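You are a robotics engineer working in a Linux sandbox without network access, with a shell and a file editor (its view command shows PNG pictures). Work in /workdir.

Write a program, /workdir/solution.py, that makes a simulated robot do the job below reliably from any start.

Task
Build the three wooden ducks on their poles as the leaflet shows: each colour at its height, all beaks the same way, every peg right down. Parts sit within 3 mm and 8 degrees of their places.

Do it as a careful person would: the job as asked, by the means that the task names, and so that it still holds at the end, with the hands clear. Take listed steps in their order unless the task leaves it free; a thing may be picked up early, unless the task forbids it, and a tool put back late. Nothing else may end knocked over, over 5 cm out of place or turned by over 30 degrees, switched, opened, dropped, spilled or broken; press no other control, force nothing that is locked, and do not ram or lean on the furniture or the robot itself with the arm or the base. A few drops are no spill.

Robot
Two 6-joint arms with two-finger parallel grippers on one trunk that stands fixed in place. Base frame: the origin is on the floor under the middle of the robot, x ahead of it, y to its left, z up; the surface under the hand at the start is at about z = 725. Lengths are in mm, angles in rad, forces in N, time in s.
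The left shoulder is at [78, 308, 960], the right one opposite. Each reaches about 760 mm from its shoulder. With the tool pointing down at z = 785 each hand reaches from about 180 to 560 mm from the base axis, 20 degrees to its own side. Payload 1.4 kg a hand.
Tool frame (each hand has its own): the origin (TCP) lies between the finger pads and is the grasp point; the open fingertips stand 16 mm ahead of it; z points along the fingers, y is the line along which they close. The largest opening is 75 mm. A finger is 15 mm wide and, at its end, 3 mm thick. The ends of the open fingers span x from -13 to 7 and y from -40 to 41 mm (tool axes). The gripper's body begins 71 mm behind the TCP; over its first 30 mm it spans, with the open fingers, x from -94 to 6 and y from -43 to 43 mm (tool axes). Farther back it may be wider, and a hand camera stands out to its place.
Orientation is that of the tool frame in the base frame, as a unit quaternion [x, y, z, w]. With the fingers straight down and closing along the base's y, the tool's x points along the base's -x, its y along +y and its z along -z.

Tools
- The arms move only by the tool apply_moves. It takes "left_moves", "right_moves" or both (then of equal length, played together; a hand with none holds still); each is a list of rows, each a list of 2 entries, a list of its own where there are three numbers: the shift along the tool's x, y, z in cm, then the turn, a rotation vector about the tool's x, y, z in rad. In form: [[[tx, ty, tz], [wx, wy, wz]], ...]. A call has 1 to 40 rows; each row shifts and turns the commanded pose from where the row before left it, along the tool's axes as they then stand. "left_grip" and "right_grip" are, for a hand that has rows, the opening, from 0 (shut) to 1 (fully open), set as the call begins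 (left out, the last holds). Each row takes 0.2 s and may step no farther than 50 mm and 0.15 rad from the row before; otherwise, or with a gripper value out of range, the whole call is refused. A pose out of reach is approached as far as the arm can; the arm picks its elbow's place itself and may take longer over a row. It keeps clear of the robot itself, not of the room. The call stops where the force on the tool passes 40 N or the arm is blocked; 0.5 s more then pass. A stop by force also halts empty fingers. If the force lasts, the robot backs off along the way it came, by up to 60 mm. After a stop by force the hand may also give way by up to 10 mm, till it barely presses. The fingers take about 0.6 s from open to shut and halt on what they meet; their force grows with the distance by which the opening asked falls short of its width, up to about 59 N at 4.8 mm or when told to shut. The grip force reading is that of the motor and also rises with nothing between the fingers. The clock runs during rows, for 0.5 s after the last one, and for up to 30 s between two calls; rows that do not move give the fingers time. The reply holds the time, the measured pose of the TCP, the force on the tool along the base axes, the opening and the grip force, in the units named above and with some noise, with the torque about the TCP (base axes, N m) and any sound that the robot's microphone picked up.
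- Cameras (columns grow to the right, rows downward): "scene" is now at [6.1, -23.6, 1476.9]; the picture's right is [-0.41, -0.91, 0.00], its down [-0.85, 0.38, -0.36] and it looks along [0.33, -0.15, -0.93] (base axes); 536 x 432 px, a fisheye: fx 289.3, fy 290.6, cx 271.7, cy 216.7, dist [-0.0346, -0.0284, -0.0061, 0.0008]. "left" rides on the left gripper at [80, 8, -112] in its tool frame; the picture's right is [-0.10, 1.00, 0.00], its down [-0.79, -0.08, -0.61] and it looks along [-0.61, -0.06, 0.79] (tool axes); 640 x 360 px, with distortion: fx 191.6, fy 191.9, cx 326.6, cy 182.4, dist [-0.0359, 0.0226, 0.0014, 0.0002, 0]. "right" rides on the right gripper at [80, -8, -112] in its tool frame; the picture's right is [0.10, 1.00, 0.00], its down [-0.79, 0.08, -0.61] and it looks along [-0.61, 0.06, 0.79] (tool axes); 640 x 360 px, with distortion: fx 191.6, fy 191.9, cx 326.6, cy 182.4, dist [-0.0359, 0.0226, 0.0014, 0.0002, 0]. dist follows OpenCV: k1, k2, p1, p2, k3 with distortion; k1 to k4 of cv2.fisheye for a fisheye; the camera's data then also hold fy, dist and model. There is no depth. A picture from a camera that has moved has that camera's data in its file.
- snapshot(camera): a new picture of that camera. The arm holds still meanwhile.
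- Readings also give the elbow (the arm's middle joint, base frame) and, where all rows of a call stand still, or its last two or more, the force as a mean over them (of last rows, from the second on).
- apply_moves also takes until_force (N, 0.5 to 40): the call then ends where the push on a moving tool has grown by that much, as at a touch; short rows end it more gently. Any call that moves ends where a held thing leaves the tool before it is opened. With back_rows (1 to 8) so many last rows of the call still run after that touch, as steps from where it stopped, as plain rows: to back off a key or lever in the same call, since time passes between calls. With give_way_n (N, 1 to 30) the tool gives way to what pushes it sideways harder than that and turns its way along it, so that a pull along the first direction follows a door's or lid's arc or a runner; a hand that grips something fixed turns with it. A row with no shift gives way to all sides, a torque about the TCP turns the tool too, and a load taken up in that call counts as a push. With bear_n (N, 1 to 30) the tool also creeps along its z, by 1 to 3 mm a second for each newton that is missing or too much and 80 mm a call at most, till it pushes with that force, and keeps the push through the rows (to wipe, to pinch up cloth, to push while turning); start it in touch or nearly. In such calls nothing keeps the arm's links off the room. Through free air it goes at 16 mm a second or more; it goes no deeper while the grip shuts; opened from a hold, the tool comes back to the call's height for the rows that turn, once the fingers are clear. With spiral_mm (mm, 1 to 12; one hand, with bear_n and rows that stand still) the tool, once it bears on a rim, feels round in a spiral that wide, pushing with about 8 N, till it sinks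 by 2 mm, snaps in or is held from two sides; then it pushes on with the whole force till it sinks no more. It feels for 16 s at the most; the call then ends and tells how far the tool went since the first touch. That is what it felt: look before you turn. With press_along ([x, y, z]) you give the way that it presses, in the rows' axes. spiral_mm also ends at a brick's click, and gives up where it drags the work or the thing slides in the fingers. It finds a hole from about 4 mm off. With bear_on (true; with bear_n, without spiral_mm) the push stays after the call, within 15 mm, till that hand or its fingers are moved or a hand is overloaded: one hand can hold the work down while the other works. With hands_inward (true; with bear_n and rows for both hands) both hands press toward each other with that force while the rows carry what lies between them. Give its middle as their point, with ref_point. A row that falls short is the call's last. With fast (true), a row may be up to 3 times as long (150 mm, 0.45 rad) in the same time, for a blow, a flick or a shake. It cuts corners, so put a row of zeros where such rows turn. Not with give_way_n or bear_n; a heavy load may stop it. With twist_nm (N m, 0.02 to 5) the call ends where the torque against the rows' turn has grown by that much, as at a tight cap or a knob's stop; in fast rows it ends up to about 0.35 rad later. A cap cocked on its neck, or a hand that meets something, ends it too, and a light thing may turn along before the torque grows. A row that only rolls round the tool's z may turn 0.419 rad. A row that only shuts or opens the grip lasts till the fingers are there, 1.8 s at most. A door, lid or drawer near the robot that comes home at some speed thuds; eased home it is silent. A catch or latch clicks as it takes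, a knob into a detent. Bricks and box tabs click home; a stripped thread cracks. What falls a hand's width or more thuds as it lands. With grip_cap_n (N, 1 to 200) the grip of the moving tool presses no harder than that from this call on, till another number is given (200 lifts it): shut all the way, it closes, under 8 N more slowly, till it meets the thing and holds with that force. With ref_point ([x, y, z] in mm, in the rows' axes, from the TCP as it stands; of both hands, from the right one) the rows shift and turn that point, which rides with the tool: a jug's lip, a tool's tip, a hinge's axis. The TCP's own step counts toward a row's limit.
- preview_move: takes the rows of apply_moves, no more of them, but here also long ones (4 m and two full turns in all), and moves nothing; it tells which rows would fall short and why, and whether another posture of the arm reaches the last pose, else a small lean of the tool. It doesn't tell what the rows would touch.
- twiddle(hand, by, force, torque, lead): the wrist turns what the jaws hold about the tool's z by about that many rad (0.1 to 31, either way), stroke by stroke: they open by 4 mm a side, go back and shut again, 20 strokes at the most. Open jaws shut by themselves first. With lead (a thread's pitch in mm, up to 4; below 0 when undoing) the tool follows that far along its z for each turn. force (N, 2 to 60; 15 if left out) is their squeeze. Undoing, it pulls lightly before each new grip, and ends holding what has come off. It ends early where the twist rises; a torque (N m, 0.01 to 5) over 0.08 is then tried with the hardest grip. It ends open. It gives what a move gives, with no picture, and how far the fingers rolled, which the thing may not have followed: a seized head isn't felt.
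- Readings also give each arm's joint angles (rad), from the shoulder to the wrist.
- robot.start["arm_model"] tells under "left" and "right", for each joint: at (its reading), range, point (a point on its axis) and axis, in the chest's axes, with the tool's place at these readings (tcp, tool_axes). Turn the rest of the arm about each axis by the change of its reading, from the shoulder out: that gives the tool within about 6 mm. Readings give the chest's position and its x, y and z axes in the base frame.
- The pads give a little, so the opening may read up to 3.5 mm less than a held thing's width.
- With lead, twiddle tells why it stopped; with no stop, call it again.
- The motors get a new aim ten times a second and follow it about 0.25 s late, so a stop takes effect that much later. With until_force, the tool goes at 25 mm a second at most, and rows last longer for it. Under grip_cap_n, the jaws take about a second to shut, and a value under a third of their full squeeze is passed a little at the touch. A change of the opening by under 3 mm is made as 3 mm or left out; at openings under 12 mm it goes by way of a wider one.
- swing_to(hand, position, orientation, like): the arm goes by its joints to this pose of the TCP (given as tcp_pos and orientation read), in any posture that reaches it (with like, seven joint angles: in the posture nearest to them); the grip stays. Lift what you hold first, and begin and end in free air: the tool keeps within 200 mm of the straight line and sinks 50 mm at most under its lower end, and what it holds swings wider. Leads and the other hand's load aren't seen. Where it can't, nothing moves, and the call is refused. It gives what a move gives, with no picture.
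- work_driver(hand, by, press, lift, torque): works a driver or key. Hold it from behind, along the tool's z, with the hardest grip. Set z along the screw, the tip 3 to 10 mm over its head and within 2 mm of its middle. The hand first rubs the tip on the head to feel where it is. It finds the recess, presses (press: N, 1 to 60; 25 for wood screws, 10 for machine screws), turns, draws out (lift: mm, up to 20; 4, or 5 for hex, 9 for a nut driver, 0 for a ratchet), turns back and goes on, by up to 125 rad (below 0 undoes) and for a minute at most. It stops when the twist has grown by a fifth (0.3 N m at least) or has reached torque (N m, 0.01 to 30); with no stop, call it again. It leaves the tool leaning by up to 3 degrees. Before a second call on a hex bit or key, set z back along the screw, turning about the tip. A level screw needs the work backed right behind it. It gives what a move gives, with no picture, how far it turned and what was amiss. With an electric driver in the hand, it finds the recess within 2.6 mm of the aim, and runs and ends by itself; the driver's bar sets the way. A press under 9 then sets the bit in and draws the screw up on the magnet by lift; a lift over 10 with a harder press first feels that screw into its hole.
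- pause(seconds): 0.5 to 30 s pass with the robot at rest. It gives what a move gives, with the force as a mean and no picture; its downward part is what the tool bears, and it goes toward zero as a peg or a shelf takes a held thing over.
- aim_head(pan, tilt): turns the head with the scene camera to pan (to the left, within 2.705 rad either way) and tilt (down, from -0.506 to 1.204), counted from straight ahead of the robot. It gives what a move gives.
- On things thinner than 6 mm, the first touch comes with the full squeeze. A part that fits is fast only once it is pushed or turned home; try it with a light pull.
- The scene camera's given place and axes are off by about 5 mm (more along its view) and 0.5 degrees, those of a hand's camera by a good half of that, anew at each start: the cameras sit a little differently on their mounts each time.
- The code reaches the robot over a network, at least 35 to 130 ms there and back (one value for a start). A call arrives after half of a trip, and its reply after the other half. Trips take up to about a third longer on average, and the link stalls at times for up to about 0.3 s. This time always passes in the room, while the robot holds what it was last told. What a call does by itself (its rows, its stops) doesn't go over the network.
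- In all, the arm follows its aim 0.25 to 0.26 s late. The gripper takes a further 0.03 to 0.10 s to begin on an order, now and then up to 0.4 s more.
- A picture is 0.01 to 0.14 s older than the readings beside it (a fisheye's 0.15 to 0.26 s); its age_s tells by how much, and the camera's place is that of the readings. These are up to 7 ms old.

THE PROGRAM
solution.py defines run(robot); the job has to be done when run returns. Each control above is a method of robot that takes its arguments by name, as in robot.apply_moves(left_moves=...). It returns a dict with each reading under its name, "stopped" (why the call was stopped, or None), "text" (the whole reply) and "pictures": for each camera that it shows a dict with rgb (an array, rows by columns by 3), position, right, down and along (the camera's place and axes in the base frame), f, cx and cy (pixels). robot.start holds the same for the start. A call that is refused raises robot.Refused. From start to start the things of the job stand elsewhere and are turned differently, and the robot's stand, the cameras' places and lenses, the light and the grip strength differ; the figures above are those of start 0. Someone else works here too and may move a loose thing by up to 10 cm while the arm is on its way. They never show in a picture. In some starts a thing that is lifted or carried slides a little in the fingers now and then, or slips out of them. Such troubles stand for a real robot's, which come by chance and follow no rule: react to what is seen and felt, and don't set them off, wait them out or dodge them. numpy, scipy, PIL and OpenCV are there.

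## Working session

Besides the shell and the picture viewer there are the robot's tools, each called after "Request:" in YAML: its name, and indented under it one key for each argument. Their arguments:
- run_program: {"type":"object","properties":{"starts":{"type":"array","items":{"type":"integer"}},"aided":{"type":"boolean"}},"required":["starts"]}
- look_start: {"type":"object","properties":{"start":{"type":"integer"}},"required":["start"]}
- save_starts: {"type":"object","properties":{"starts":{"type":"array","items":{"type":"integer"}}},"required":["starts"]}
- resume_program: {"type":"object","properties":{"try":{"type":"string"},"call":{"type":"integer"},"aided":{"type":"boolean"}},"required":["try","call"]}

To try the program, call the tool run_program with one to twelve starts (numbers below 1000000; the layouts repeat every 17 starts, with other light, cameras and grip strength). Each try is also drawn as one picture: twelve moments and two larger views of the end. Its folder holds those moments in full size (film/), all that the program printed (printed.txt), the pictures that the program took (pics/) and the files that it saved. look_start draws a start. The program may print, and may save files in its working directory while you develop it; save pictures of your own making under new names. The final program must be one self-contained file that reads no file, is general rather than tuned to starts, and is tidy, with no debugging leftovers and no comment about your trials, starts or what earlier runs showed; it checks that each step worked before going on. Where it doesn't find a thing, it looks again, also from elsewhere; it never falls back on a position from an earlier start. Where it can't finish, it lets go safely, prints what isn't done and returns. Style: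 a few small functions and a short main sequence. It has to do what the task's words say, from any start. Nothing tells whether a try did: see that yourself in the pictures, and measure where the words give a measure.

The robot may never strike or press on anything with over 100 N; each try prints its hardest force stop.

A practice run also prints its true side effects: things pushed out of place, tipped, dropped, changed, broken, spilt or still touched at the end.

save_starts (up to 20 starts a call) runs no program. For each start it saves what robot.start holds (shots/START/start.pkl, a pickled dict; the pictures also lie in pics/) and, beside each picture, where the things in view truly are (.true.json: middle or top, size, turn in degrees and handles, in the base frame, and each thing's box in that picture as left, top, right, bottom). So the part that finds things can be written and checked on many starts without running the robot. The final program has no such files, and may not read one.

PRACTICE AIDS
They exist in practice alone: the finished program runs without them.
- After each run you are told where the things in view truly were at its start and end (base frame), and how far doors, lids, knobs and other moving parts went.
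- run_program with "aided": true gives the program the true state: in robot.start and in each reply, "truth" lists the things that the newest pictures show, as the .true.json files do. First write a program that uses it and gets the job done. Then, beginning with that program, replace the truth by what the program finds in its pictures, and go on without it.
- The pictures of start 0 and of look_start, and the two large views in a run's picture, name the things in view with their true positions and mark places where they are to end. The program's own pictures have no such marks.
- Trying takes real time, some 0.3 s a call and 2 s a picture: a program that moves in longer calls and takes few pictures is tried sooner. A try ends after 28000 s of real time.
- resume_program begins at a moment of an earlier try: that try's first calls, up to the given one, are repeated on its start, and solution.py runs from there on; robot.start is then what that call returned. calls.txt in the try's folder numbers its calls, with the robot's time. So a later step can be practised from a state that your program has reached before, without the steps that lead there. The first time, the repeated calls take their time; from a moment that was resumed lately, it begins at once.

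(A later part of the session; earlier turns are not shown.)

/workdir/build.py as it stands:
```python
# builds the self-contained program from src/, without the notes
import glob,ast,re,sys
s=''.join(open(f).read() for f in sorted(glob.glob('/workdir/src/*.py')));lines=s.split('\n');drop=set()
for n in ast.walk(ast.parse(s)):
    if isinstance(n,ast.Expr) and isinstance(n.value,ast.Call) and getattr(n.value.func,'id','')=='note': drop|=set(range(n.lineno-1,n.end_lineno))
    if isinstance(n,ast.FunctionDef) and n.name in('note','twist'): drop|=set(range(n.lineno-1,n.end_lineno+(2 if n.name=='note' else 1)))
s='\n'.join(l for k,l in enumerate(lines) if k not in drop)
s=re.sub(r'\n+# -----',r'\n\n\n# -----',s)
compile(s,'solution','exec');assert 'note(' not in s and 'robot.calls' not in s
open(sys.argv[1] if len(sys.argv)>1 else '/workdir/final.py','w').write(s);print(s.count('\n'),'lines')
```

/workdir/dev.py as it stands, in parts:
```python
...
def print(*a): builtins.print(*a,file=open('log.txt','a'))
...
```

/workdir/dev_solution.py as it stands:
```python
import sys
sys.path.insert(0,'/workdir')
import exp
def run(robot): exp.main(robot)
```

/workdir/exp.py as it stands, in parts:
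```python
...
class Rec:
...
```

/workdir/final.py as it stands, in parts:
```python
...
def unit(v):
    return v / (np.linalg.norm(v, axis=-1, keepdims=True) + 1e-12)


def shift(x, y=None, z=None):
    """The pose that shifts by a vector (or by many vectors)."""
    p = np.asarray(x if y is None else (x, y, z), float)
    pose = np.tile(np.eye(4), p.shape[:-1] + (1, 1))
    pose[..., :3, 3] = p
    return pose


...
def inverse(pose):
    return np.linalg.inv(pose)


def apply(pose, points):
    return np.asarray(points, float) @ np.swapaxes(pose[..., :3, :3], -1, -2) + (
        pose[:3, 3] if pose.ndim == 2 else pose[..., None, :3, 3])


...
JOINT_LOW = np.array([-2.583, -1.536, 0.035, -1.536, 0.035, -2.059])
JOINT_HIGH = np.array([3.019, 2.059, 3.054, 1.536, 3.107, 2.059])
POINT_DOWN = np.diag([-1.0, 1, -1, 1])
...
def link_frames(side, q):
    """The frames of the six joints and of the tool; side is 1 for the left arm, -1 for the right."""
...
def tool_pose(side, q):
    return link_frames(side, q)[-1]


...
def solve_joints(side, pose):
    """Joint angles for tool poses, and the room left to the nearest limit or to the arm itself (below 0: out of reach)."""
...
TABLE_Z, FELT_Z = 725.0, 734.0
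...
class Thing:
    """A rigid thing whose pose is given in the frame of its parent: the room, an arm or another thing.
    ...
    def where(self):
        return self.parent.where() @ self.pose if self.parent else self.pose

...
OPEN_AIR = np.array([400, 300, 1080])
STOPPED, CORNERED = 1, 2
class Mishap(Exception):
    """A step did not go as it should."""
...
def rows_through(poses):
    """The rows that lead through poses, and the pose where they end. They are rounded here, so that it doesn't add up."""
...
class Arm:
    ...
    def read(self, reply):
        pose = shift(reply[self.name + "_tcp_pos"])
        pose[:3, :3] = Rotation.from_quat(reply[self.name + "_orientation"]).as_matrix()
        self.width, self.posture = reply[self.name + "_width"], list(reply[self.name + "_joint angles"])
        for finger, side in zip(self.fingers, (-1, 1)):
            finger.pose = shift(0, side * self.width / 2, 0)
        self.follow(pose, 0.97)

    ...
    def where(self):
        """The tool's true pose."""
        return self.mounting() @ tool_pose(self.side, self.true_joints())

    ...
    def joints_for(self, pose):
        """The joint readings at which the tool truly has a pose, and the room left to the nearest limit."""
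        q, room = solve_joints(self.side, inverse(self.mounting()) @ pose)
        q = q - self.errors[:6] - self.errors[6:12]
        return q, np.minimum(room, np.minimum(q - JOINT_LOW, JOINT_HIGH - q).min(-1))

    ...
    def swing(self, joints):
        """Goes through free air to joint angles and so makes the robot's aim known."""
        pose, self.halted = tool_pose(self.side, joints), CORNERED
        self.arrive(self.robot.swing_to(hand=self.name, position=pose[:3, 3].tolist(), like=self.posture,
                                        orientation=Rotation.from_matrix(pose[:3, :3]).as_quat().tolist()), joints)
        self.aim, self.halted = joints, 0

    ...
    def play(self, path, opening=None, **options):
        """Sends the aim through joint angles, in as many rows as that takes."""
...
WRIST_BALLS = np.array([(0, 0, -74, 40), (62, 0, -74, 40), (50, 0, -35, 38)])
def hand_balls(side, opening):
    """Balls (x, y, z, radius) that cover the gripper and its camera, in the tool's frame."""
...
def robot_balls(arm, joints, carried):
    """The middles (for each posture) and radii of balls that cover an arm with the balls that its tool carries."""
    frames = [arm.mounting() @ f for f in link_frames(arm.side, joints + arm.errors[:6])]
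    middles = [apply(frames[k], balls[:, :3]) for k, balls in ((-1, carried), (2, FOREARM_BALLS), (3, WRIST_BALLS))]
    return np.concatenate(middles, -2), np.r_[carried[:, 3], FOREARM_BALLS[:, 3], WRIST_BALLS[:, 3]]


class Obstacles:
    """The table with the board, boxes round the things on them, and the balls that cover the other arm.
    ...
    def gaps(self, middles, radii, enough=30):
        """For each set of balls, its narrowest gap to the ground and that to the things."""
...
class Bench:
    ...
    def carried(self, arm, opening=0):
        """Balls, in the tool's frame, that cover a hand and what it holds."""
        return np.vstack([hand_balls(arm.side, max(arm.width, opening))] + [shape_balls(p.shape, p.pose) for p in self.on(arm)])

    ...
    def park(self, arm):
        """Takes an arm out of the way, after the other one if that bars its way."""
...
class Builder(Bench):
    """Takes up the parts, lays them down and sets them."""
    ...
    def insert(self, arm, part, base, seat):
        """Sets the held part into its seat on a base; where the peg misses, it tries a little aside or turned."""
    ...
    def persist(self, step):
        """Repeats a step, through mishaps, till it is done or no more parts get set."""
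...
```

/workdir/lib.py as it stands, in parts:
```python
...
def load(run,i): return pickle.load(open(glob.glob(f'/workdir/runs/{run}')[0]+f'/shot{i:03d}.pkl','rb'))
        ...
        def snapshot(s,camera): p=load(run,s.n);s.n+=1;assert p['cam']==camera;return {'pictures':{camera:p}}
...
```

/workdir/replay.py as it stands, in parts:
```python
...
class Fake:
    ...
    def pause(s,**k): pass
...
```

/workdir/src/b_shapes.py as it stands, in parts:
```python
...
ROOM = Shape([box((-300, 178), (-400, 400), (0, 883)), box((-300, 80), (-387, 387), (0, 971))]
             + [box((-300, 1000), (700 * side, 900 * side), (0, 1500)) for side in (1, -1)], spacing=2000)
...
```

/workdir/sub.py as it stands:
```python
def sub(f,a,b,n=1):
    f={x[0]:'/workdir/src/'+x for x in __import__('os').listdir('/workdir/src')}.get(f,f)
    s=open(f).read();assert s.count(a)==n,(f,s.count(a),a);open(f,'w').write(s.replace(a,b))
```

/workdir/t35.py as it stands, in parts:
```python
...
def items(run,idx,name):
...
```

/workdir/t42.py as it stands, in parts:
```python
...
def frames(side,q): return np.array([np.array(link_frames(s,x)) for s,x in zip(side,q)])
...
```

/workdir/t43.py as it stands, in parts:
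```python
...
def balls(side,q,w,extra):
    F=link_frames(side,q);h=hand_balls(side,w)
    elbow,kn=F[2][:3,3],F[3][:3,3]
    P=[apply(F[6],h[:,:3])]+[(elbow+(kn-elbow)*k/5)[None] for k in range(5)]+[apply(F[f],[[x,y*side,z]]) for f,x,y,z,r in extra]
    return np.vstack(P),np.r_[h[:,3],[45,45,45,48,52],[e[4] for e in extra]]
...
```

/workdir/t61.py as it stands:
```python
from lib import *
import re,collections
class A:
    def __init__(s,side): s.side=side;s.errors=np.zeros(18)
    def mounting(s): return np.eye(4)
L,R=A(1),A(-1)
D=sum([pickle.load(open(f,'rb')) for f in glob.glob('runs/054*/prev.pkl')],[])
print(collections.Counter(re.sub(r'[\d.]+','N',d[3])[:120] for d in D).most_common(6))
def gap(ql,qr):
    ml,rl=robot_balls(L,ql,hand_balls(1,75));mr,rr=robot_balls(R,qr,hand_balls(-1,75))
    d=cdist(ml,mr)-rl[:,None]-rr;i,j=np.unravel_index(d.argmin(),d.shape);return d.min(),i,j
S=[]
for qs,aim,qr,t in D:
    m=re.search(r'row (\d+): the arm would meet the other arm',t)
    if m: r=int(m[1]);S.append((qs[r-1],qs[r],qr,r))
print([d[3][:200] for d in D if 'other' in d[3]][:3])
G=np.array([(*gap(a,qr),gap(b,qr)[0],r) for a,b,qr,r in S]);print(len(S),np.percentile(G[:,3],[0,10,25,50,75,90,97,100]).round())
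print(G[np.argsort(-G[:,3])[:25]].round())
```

```bash
cd /workdir && cat > t63.py <<'E'
exec(open('t61.py').read().split('D=sum')[0])
S=pickle.load(open('bound.pkl','rb'))
P=np.array([apply(inverse(link_frames(-1,qr)[2])@tool_pose(1,ql),np.array([83,8,-116.])) for ql,qr in S])
print(P[np.argsort(P[:,0])].round().astype(int).tolist())
# other samples: camera in the other forearm's frame, free ones
D=sum([pickle.load(open(f,'rb')) for f in glob.glob('runs/054*/prev.pkl')],[]);F=[]
for qs,aim,qr,t in D:
    if 'every row' in t:
        for ql in qs[-12:]:
            F.append(apply(inverse(link_frames(-1,qr)[2])@tool_pose(1,ql),np.array([83,8,-116.])))
            F.append(apply(inverse(link_frames(1,ql)[2])@tool_pose(-1,qr),np.array([83,-8,-116.]))*(1,-1,1))
F=np.array(F);d=np.hypot(F[:,1],F[:,2]-60)
for x0 in range(-60,260,40):
    m=(F[:,0]>x0)&(F[:,0]<x0+40)
    if m.any(): print(x0,m.sum(),F[m][np.argsort(d[m])[:3]].round().tolist(),np.sort(d[m])[:3].round())
E
python3 t63.py; ls runs/055_start120/film
```

```text
[[56, -73, 113], [59, -67, 116], [59, -67, 119], [60, -63, 123], [61, -71, 112], [61, -64, 116], [62, -67, 116], [62, -68, 113], [62, -67, 115], [63, -70, 108], [63, -65, 116], [63, -67, 112], [63, -67, 113], [63, -63, 116], [63, -68, 112], [64, -69, 109], [65, -66, 116], [65, -65, 115], [65, -66, 113], [65, -68, 113], [65, -69, 113], [65, -63, 117], [65, -68, 113], [66, -68, 113], [66, -59, 109], [66, -71, 109], [66, -69, 111], [66, -70, 107], [66, -66, 112], [67, -70, 110], [67, -69, 110], [67, -70, 109], [67, -63, 115], [68, -65, 109], [68, -64, 112], [68, -68, 111], [69, -69, 110], [70, -70, 109], [70, -69, 109], [71, -70, 105], [71, -58, 122], [73, -57, 108], [73, -71, 103], [76, -56, 118], [78, -63, 102], [80, -59, 118]]
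20 51 [[56.0, 73.0, -138.0], [57.0, 166.0, -71.0], [57.0, 77.0, -139.0]] [211. 212. 214.]
60 77 [[76.0, 130.0, -88.0], [76.0, 133.0, -90.0], [77.0, 136.0, -91.0]] [197. 200. 203.]
100 258 [[128.0, 120.0, 4.0], [129.0, 123.0, 2.0], [130.0, 127.0, -0.0]] [133. 136. 140.]
140 315 [[144.0, 151.0, 42.0], [146.0, 154.0, 39.0], [169.0, 119.0, -44.0]] [152. 156. 158.]
180 456 [[183.0, 80.0, -57.0], [183.0, 84.0, -59.0], [184.0, 87.0, -61.0]] [142. 146. 149.]
220 704 [[235.0, 117.0, 31.0], [235.0, 120.0, 28.0], [235.0, 124.0, 25.0]] [120. 124. 129.]
00_494s.png
01_494s.png
02_494s.png
03_494s.png
04_494s.png
05_494s.png
06_511s.png
07_511s.png
08_511s.png
09_511s.png
10_511s.png
11_511s.png
```

View /workdir/runs/055_start120/film.png

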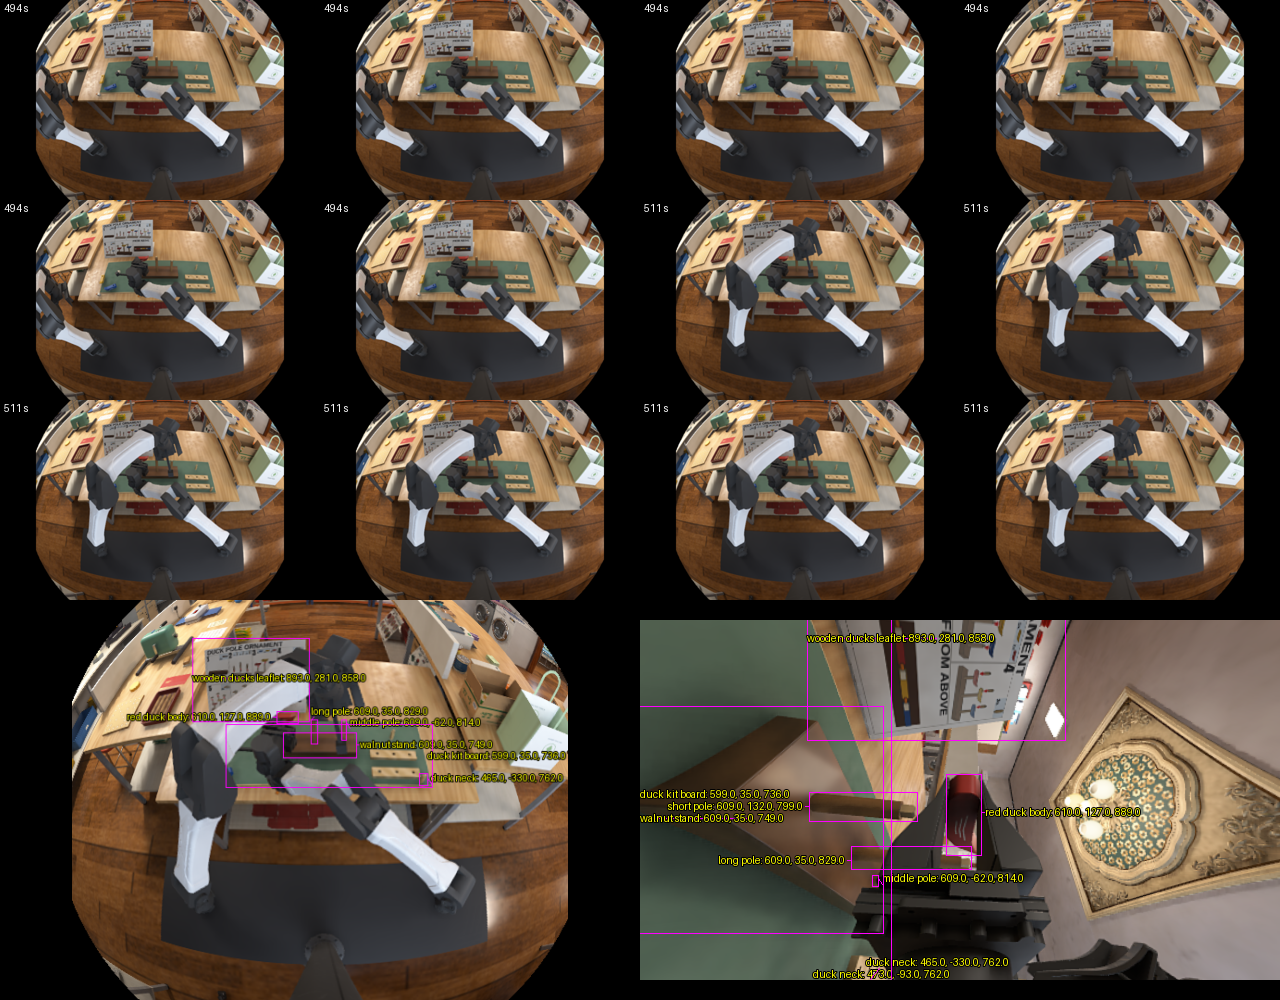

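```bash
cd /workdir && grep -n "^ROOM\|^SURROUNDS\|^CLUTTER" -A2 src/b_shapes.py; python3 - <<'E'
from sub import sub
sub('f','''FOREARM_BALLS = np.linspace((0, 0, 0, 44), (245, 0, 60, 53), 6)
''','''UPPER_ARM_BALLS = np.linspace((0, 0, 110, 36), (0, 0, 210, 36), 3)
FOREARM_BALLS = np.vstack([np.linspace((0, 0, 0, 44), (245, 0, 60, 53), 6), (55, 0, 60, 48), (120, 0, 60, 38)])
''')
sub('f','''    middles = [apply(frames[k], balls[:, :3]) for k, balls in ((-1, carried), (2, FOREARM_BALLS), (3, WRIST_BALLS))]
    return np.concatenate(middles, -2), np.r_[carried[:, 3], FOREARM_BALLS[:, 3], WRIST_BALLS[:, 3]]
''','''    links = {-1: carried, 1: UPPER_ARM_BALLS, 2: FOREARM_BALLS, 3: WRIST_BALLS}
    middles = [apply(frames[k], balls[:, :3]) for k, balls in links.items()]
    return np.concatenate(middles, -2), np.vstack(list(links.values()))[:, 3]
''')
sub('e','''    def regain(self):
        """Lifts the tool a little, draws a cornered one towards the open air, and makes the aim known again."""
        pose, self.aim = shift(0, 0, 8) @ self.where(), self.joints
        if self.halted == CORNERED:
            pose = shift(20 * unit(OPEN_AIR * (1, self.side, 1) - pose[:3, 3])) @ pose
            self.play([self.joints_for(pose)[0]])
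        self.swing(self.joints_for(pose)[0])
''','''    def way_out(self, rng):
        """A short step that the robot lets a cornered tool take: not downward, and if may be towards the open air."""
        for spread in np.linspace(0, 3, 25):
            way = unit(OPEN_AIR * (1, self.side, 1) - self.pose[:3, 3]) + rng.normal(0, spread, 3)
            way = 20 * unit(np.maximum(way, (-np.inf, -np.inf, 0.3)))
            rows = rows_through([self.pose, shift(way) @ self.pose])[0]
            if "fall short" not in self.robot.preview_move(**{self.name + "_moves": rows})["text"]:
                break
        return way

    def regain(self, rng):
        """Lifts the tool a little, or draws it out of its corner, and makes the aim known again."""
        self.aim, cornered = self.joints, self.halted == CORNERED
        joints = solve_joints(self.side, shift(self.way_out(rng) if cornered else 8 * Z) @ self.pose)[0]
        if cornered:
            self.play([joints])
        self.swing(joints)
''')
sub('j','arm.regain()','arm.regain(self.rng)')
sub('j','PATIENCE = 14','PATIENCE = 20')
E
python3 - <<'E'
import sys
sys.path.insert(0,'/workdir')
import os;os.chdir('/workdir')
exec(open('t61.py').read().split('D=sum')[0])
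def gap(ql,qr):
    ml,rl=robot_balls(L,ql,hand_balls(1,75));mr,rr=robot_balls(R,qr,hand_balls(-1,24))
    return (cdist(ml,mr)-rl[:,None]-rr).min()
print(np.round([gap(*s) for s in pickle.load(open('bound.pkl','rb'))]))
# upper arm against the bounds
rng=np.random.default_rng(0);q=rng.uniform(JOINT_LOW,JOINT_HIGH,(200000,6));T=tool_pose(1,q);m=(T[:,0,3]>200)&(T[:,2,3]>740)&(T[:,2,3]<1100)&(T[:,2,2]<0.1)&(abs(T[:,1,3])<560)&(abs(q[:,0])<1.6);q=q[m][:5000]
ob=Obstacles(shift(500,0,0),[Thing('r',ROOM,np.eye(4))]);mid,r=robot_balls(L,q,hand_balls(1,75));n=len(hand_balls(1,75))
up=np.minimum(*ob.gaps(mid[:,n:n+3],r[n:n+3]));keep=np.r_[0:n,n+3:n+9,n+11:len(r)];rest=np.minimum(*ob.gaps(mid[:,keep],r[keep]));al=np.minimum(*ob.gaps(mid,r))
print(len(q),(rest>25).sum(),((rest>25)&(up<25)).sum(),((rest>25)&(al<25)).sum())
E
```

```text
100:SURROUNDS = Shape([box((195, 500), (-700, 700), (-10, 400)), box((-120, 200), (-900, -560), (-50, 72)),
101-                   box((110, 200), (-900, -615), (0, 220)), box((-120, 200), (-900, -740), (0, 300)),
102-                   box((80, 200), (560, 900), (-50, 60))], spacing=500)
103:ROOM = Shape([box((-300, 178), (-400, 400), (0, 883)), box((-300, 80), (-387, 387), (0, 971))]
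104-             + [box((-300, 1000), (700 * side, 900 * side), (0, 1500)) for side in (1, -1)], spacing=2000)
105:CLUTTER = Shape([box((-200, 200), (-550, 550), (-10, 75)), box((-150, 25), (-395, -165), (0, 185))], spacing=500)
106-STAND = Shape([box((-45, 45), (-145, 145), (0, STAND_HEIGHT))],
107-              [(square(0, y, STAND_HEIGHT, HOLE_WIDTH), Z) for y in STAND_HOLES], spacing=3)
[17. 17. 19. 18. 16. 14. 19. 17. 16. 15. 16. 16. 16. 21.  9. 13. 17. 17. 16. 19. 16. 18.  8. 10. 18. 16. 15. 16. 18. 15. 18. 18. 18. 20. 19. 18. 17. 18. 17. 20. 16. 17. 18. 17. 17. 18.]
5000 3114 287 287
```

```bash
cd /workdir && python3 - <<'E'
from sub import sub
sub('f','UPPER_ARM_BALLS = np.linspace((0, 0, 110, 36), (0, 0, 210, 36), 3)','UPPER_ARM_BALLS = np.array([(0, 0, 150, 36), (0, 0, 205, 38)])')
exec(open('t61.py').read().split('D=sum')[0])
rng=np.random.default_rng(0);q=rng.uniform(JOINT_LOW,JOINT_HIGH,(200000,6));T=tool_pose(1,q);m=(T[:,0,3]>200)&(T[:,2,3]>740)&(T[:,2,3]<1100)&(T[:,2,2]<0.1)&(abs(T[:,1,3])<560)&(abs(q[:,0])<1.6);q=q[m][:5000]
ob=Obstacles(shift(500,0,0),[Thing('r',ROOM,np.eye(4))]);mid,r=robot_balls(L,q,hand_balls(1,75));n=len(hand_balls(1,75))
up=np.minimum(*ob.gaps(mid[:,n:n+2],r[n:n+2]));keep=np.r_[0:n,n+2:n+8,n+10:len(r)];rest=np.minimum(*ob.gaps(mid[:,keep],r[keep]));al=np.minimum(*ob.gaps(mid,r))
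bad=(rest>25)&(al<25);print(len(q),(rest>25).sum(),bad.sum(),np.sort(q[bad,1]).round(2)[::8],np.percentile(q[rest>25,1],[0,1,5,50,95,99,100]).round(2))
E
cat > solution.py <<'E'
import sys
sys.path.insert(0,'/workdir')
import exp,lib
from lib import *
def run(robot):
    r=exp.Rec(robot);st=dict(robot.pause(seconds=.5));st['pictures']={c:robot.snapshot(camera=c)['pictures'][c] for c in('left','right','scene')};r.start=st
    b=lib.Builder(r);b.arms[0].halted=CORNERED;n=[0]
    def step():
        n[0]+=1
        if n[0]==1: raise Mishap('test')
        builtins.print([a.pose[:3,3].round() for a in b.arms],r.calls)
        if b.felt.pose is None: b.felt.pose=shift(600,35,FELT_Z);b.stand.pose=shift(610,35,FELT_Z)
        for a in b.arms: b.park(a)
        return True
    b.persist(step);builtins.print([a.pose[:3,3].round() for a in b.arms],r.calls)
E
```

```text
5000 3114 109 [-1.5  -1.33 -1.28 -1.23 -1.21 -1.19 -1.17 -1.15 -1.13 -1.1   1.17  1.25  1.47  1.78] [-1.5  -1.21 -0.89  0.44  1.39  1.6   1.85]
```

Request:
resume_program:
  try: "052_start120"
  call: 200

```text
start 120: the program ran to its end; ended at 524 s after 14 calls; force stops 0; side effects: sotdae body0 is still touched; picture: runs/056_start120/film.png
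truly, at the start (base frame, mm): short pole middle [500.0, -245.0, 783.0], turned -90.0 degrees; red duck body middle [463.0, 44.0, 750.0], turned -131.0 degrees; duck neck middle [474.0, -93.0, 762.0], turned -97.0 degrees; duck head middle [616.0, 323.0, 743.0], turned -15.0 degrees; long pole middle [500.0, -305.0, 813.0], turned -90.0 degrees; yellow duck body middle [558.0, 440.0, 750.0], turned -177.0 degrees; duck neck middle [467.0, -330.0, 762.0], turned -125.0 degrees; duck head middle [445.0, 453.0, 734.0], turned -104.0 degrees; middle pole middle [500.0, -185.0, 798.0], turned -90.0 degrees; blue duck body middle [489.0, 355.0, 750.0], turned 115.0 degrees; duck neck middle [652.0, -248.0, 762.0], turned -47.0 degrees; duck head middle [440.0, 145.0, 738.0], turned -27.0 degrees; walnut stand middle [610.0, 35.0, 749.0], turned -90.0 degrees; duck kit board middle [600.0, 35.0, 736.0], turned -90.0 degrees
truly, at the end (base frame, mm): short pole middle [609.0, 132.0, 799.0], turned -91.0 degrees; red duck body middle [257.0, -487.0, 984.0], turned -25.0 degrees; duck neck middle [473.0, -93.0, 762.0], turned -97.0 degrees; duck head middle [616.0, 323.0, 743.0], turned -15.0 degrees; long pole middle [609.0, 35.0, 829.0], turned -88.0 degrees; yellow duck body middle [558.0, 441.0, 750.0], turned -177.0 degrees; duck neck middle [465.0, -330.0, 762.0], turned -125.0 degrees; duck head middle [445.0, 453.0, 734.0], turned -104.0 degrees; middle pole middle [609.0, -62.0, 814.0], turned -89.0 degrees; blue duck body middle [488.0, 356.0, 750.0], turned 115.0 degrees; duck neck middle [651.0, -248.0, 762.0], turned -47.0 degrees; duck head middle [439.0, 146.0, 738.0], turned -27.0 degrees
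Trying again: test
[array([ 501.,  -23., 1002.]), array([596., 163., 895.])] 7
[array([223., 482., 999.]), array([ 223., -481.,  998.])] 10
```

```bash
cd /workdir && python3 - <<'E'
from sub import sub
sub('e','''        """A short step that the robot lets a cornered tool take: not downward, and if may be towards the open air."""''','''        """A short step, rising and if possible towards the open air, that the robot would let the tool take twice over."""''')
sub('e','rows = rows_through([self.pose, shift(way) @ self.pose])[0]','rows = rows_through(shift(np.outer(range(3), way)) @ self.pose)[0]')
E
python3 build.py final.py && python3 -c "
from lib import *
print(rows_through(shift(np.outer(range(3), np.array([20.,0,0]))) @ POINT_DOWN)[0])" && cp dev_solution.py solution.py
```

```text
1999 lines
[[[-2.0, 0.0, 0.0], [0.0, 0.0, 0.0]], [[-2.0, 0.0, 0.0], [0.0, 0.0, 0.0]]]
```

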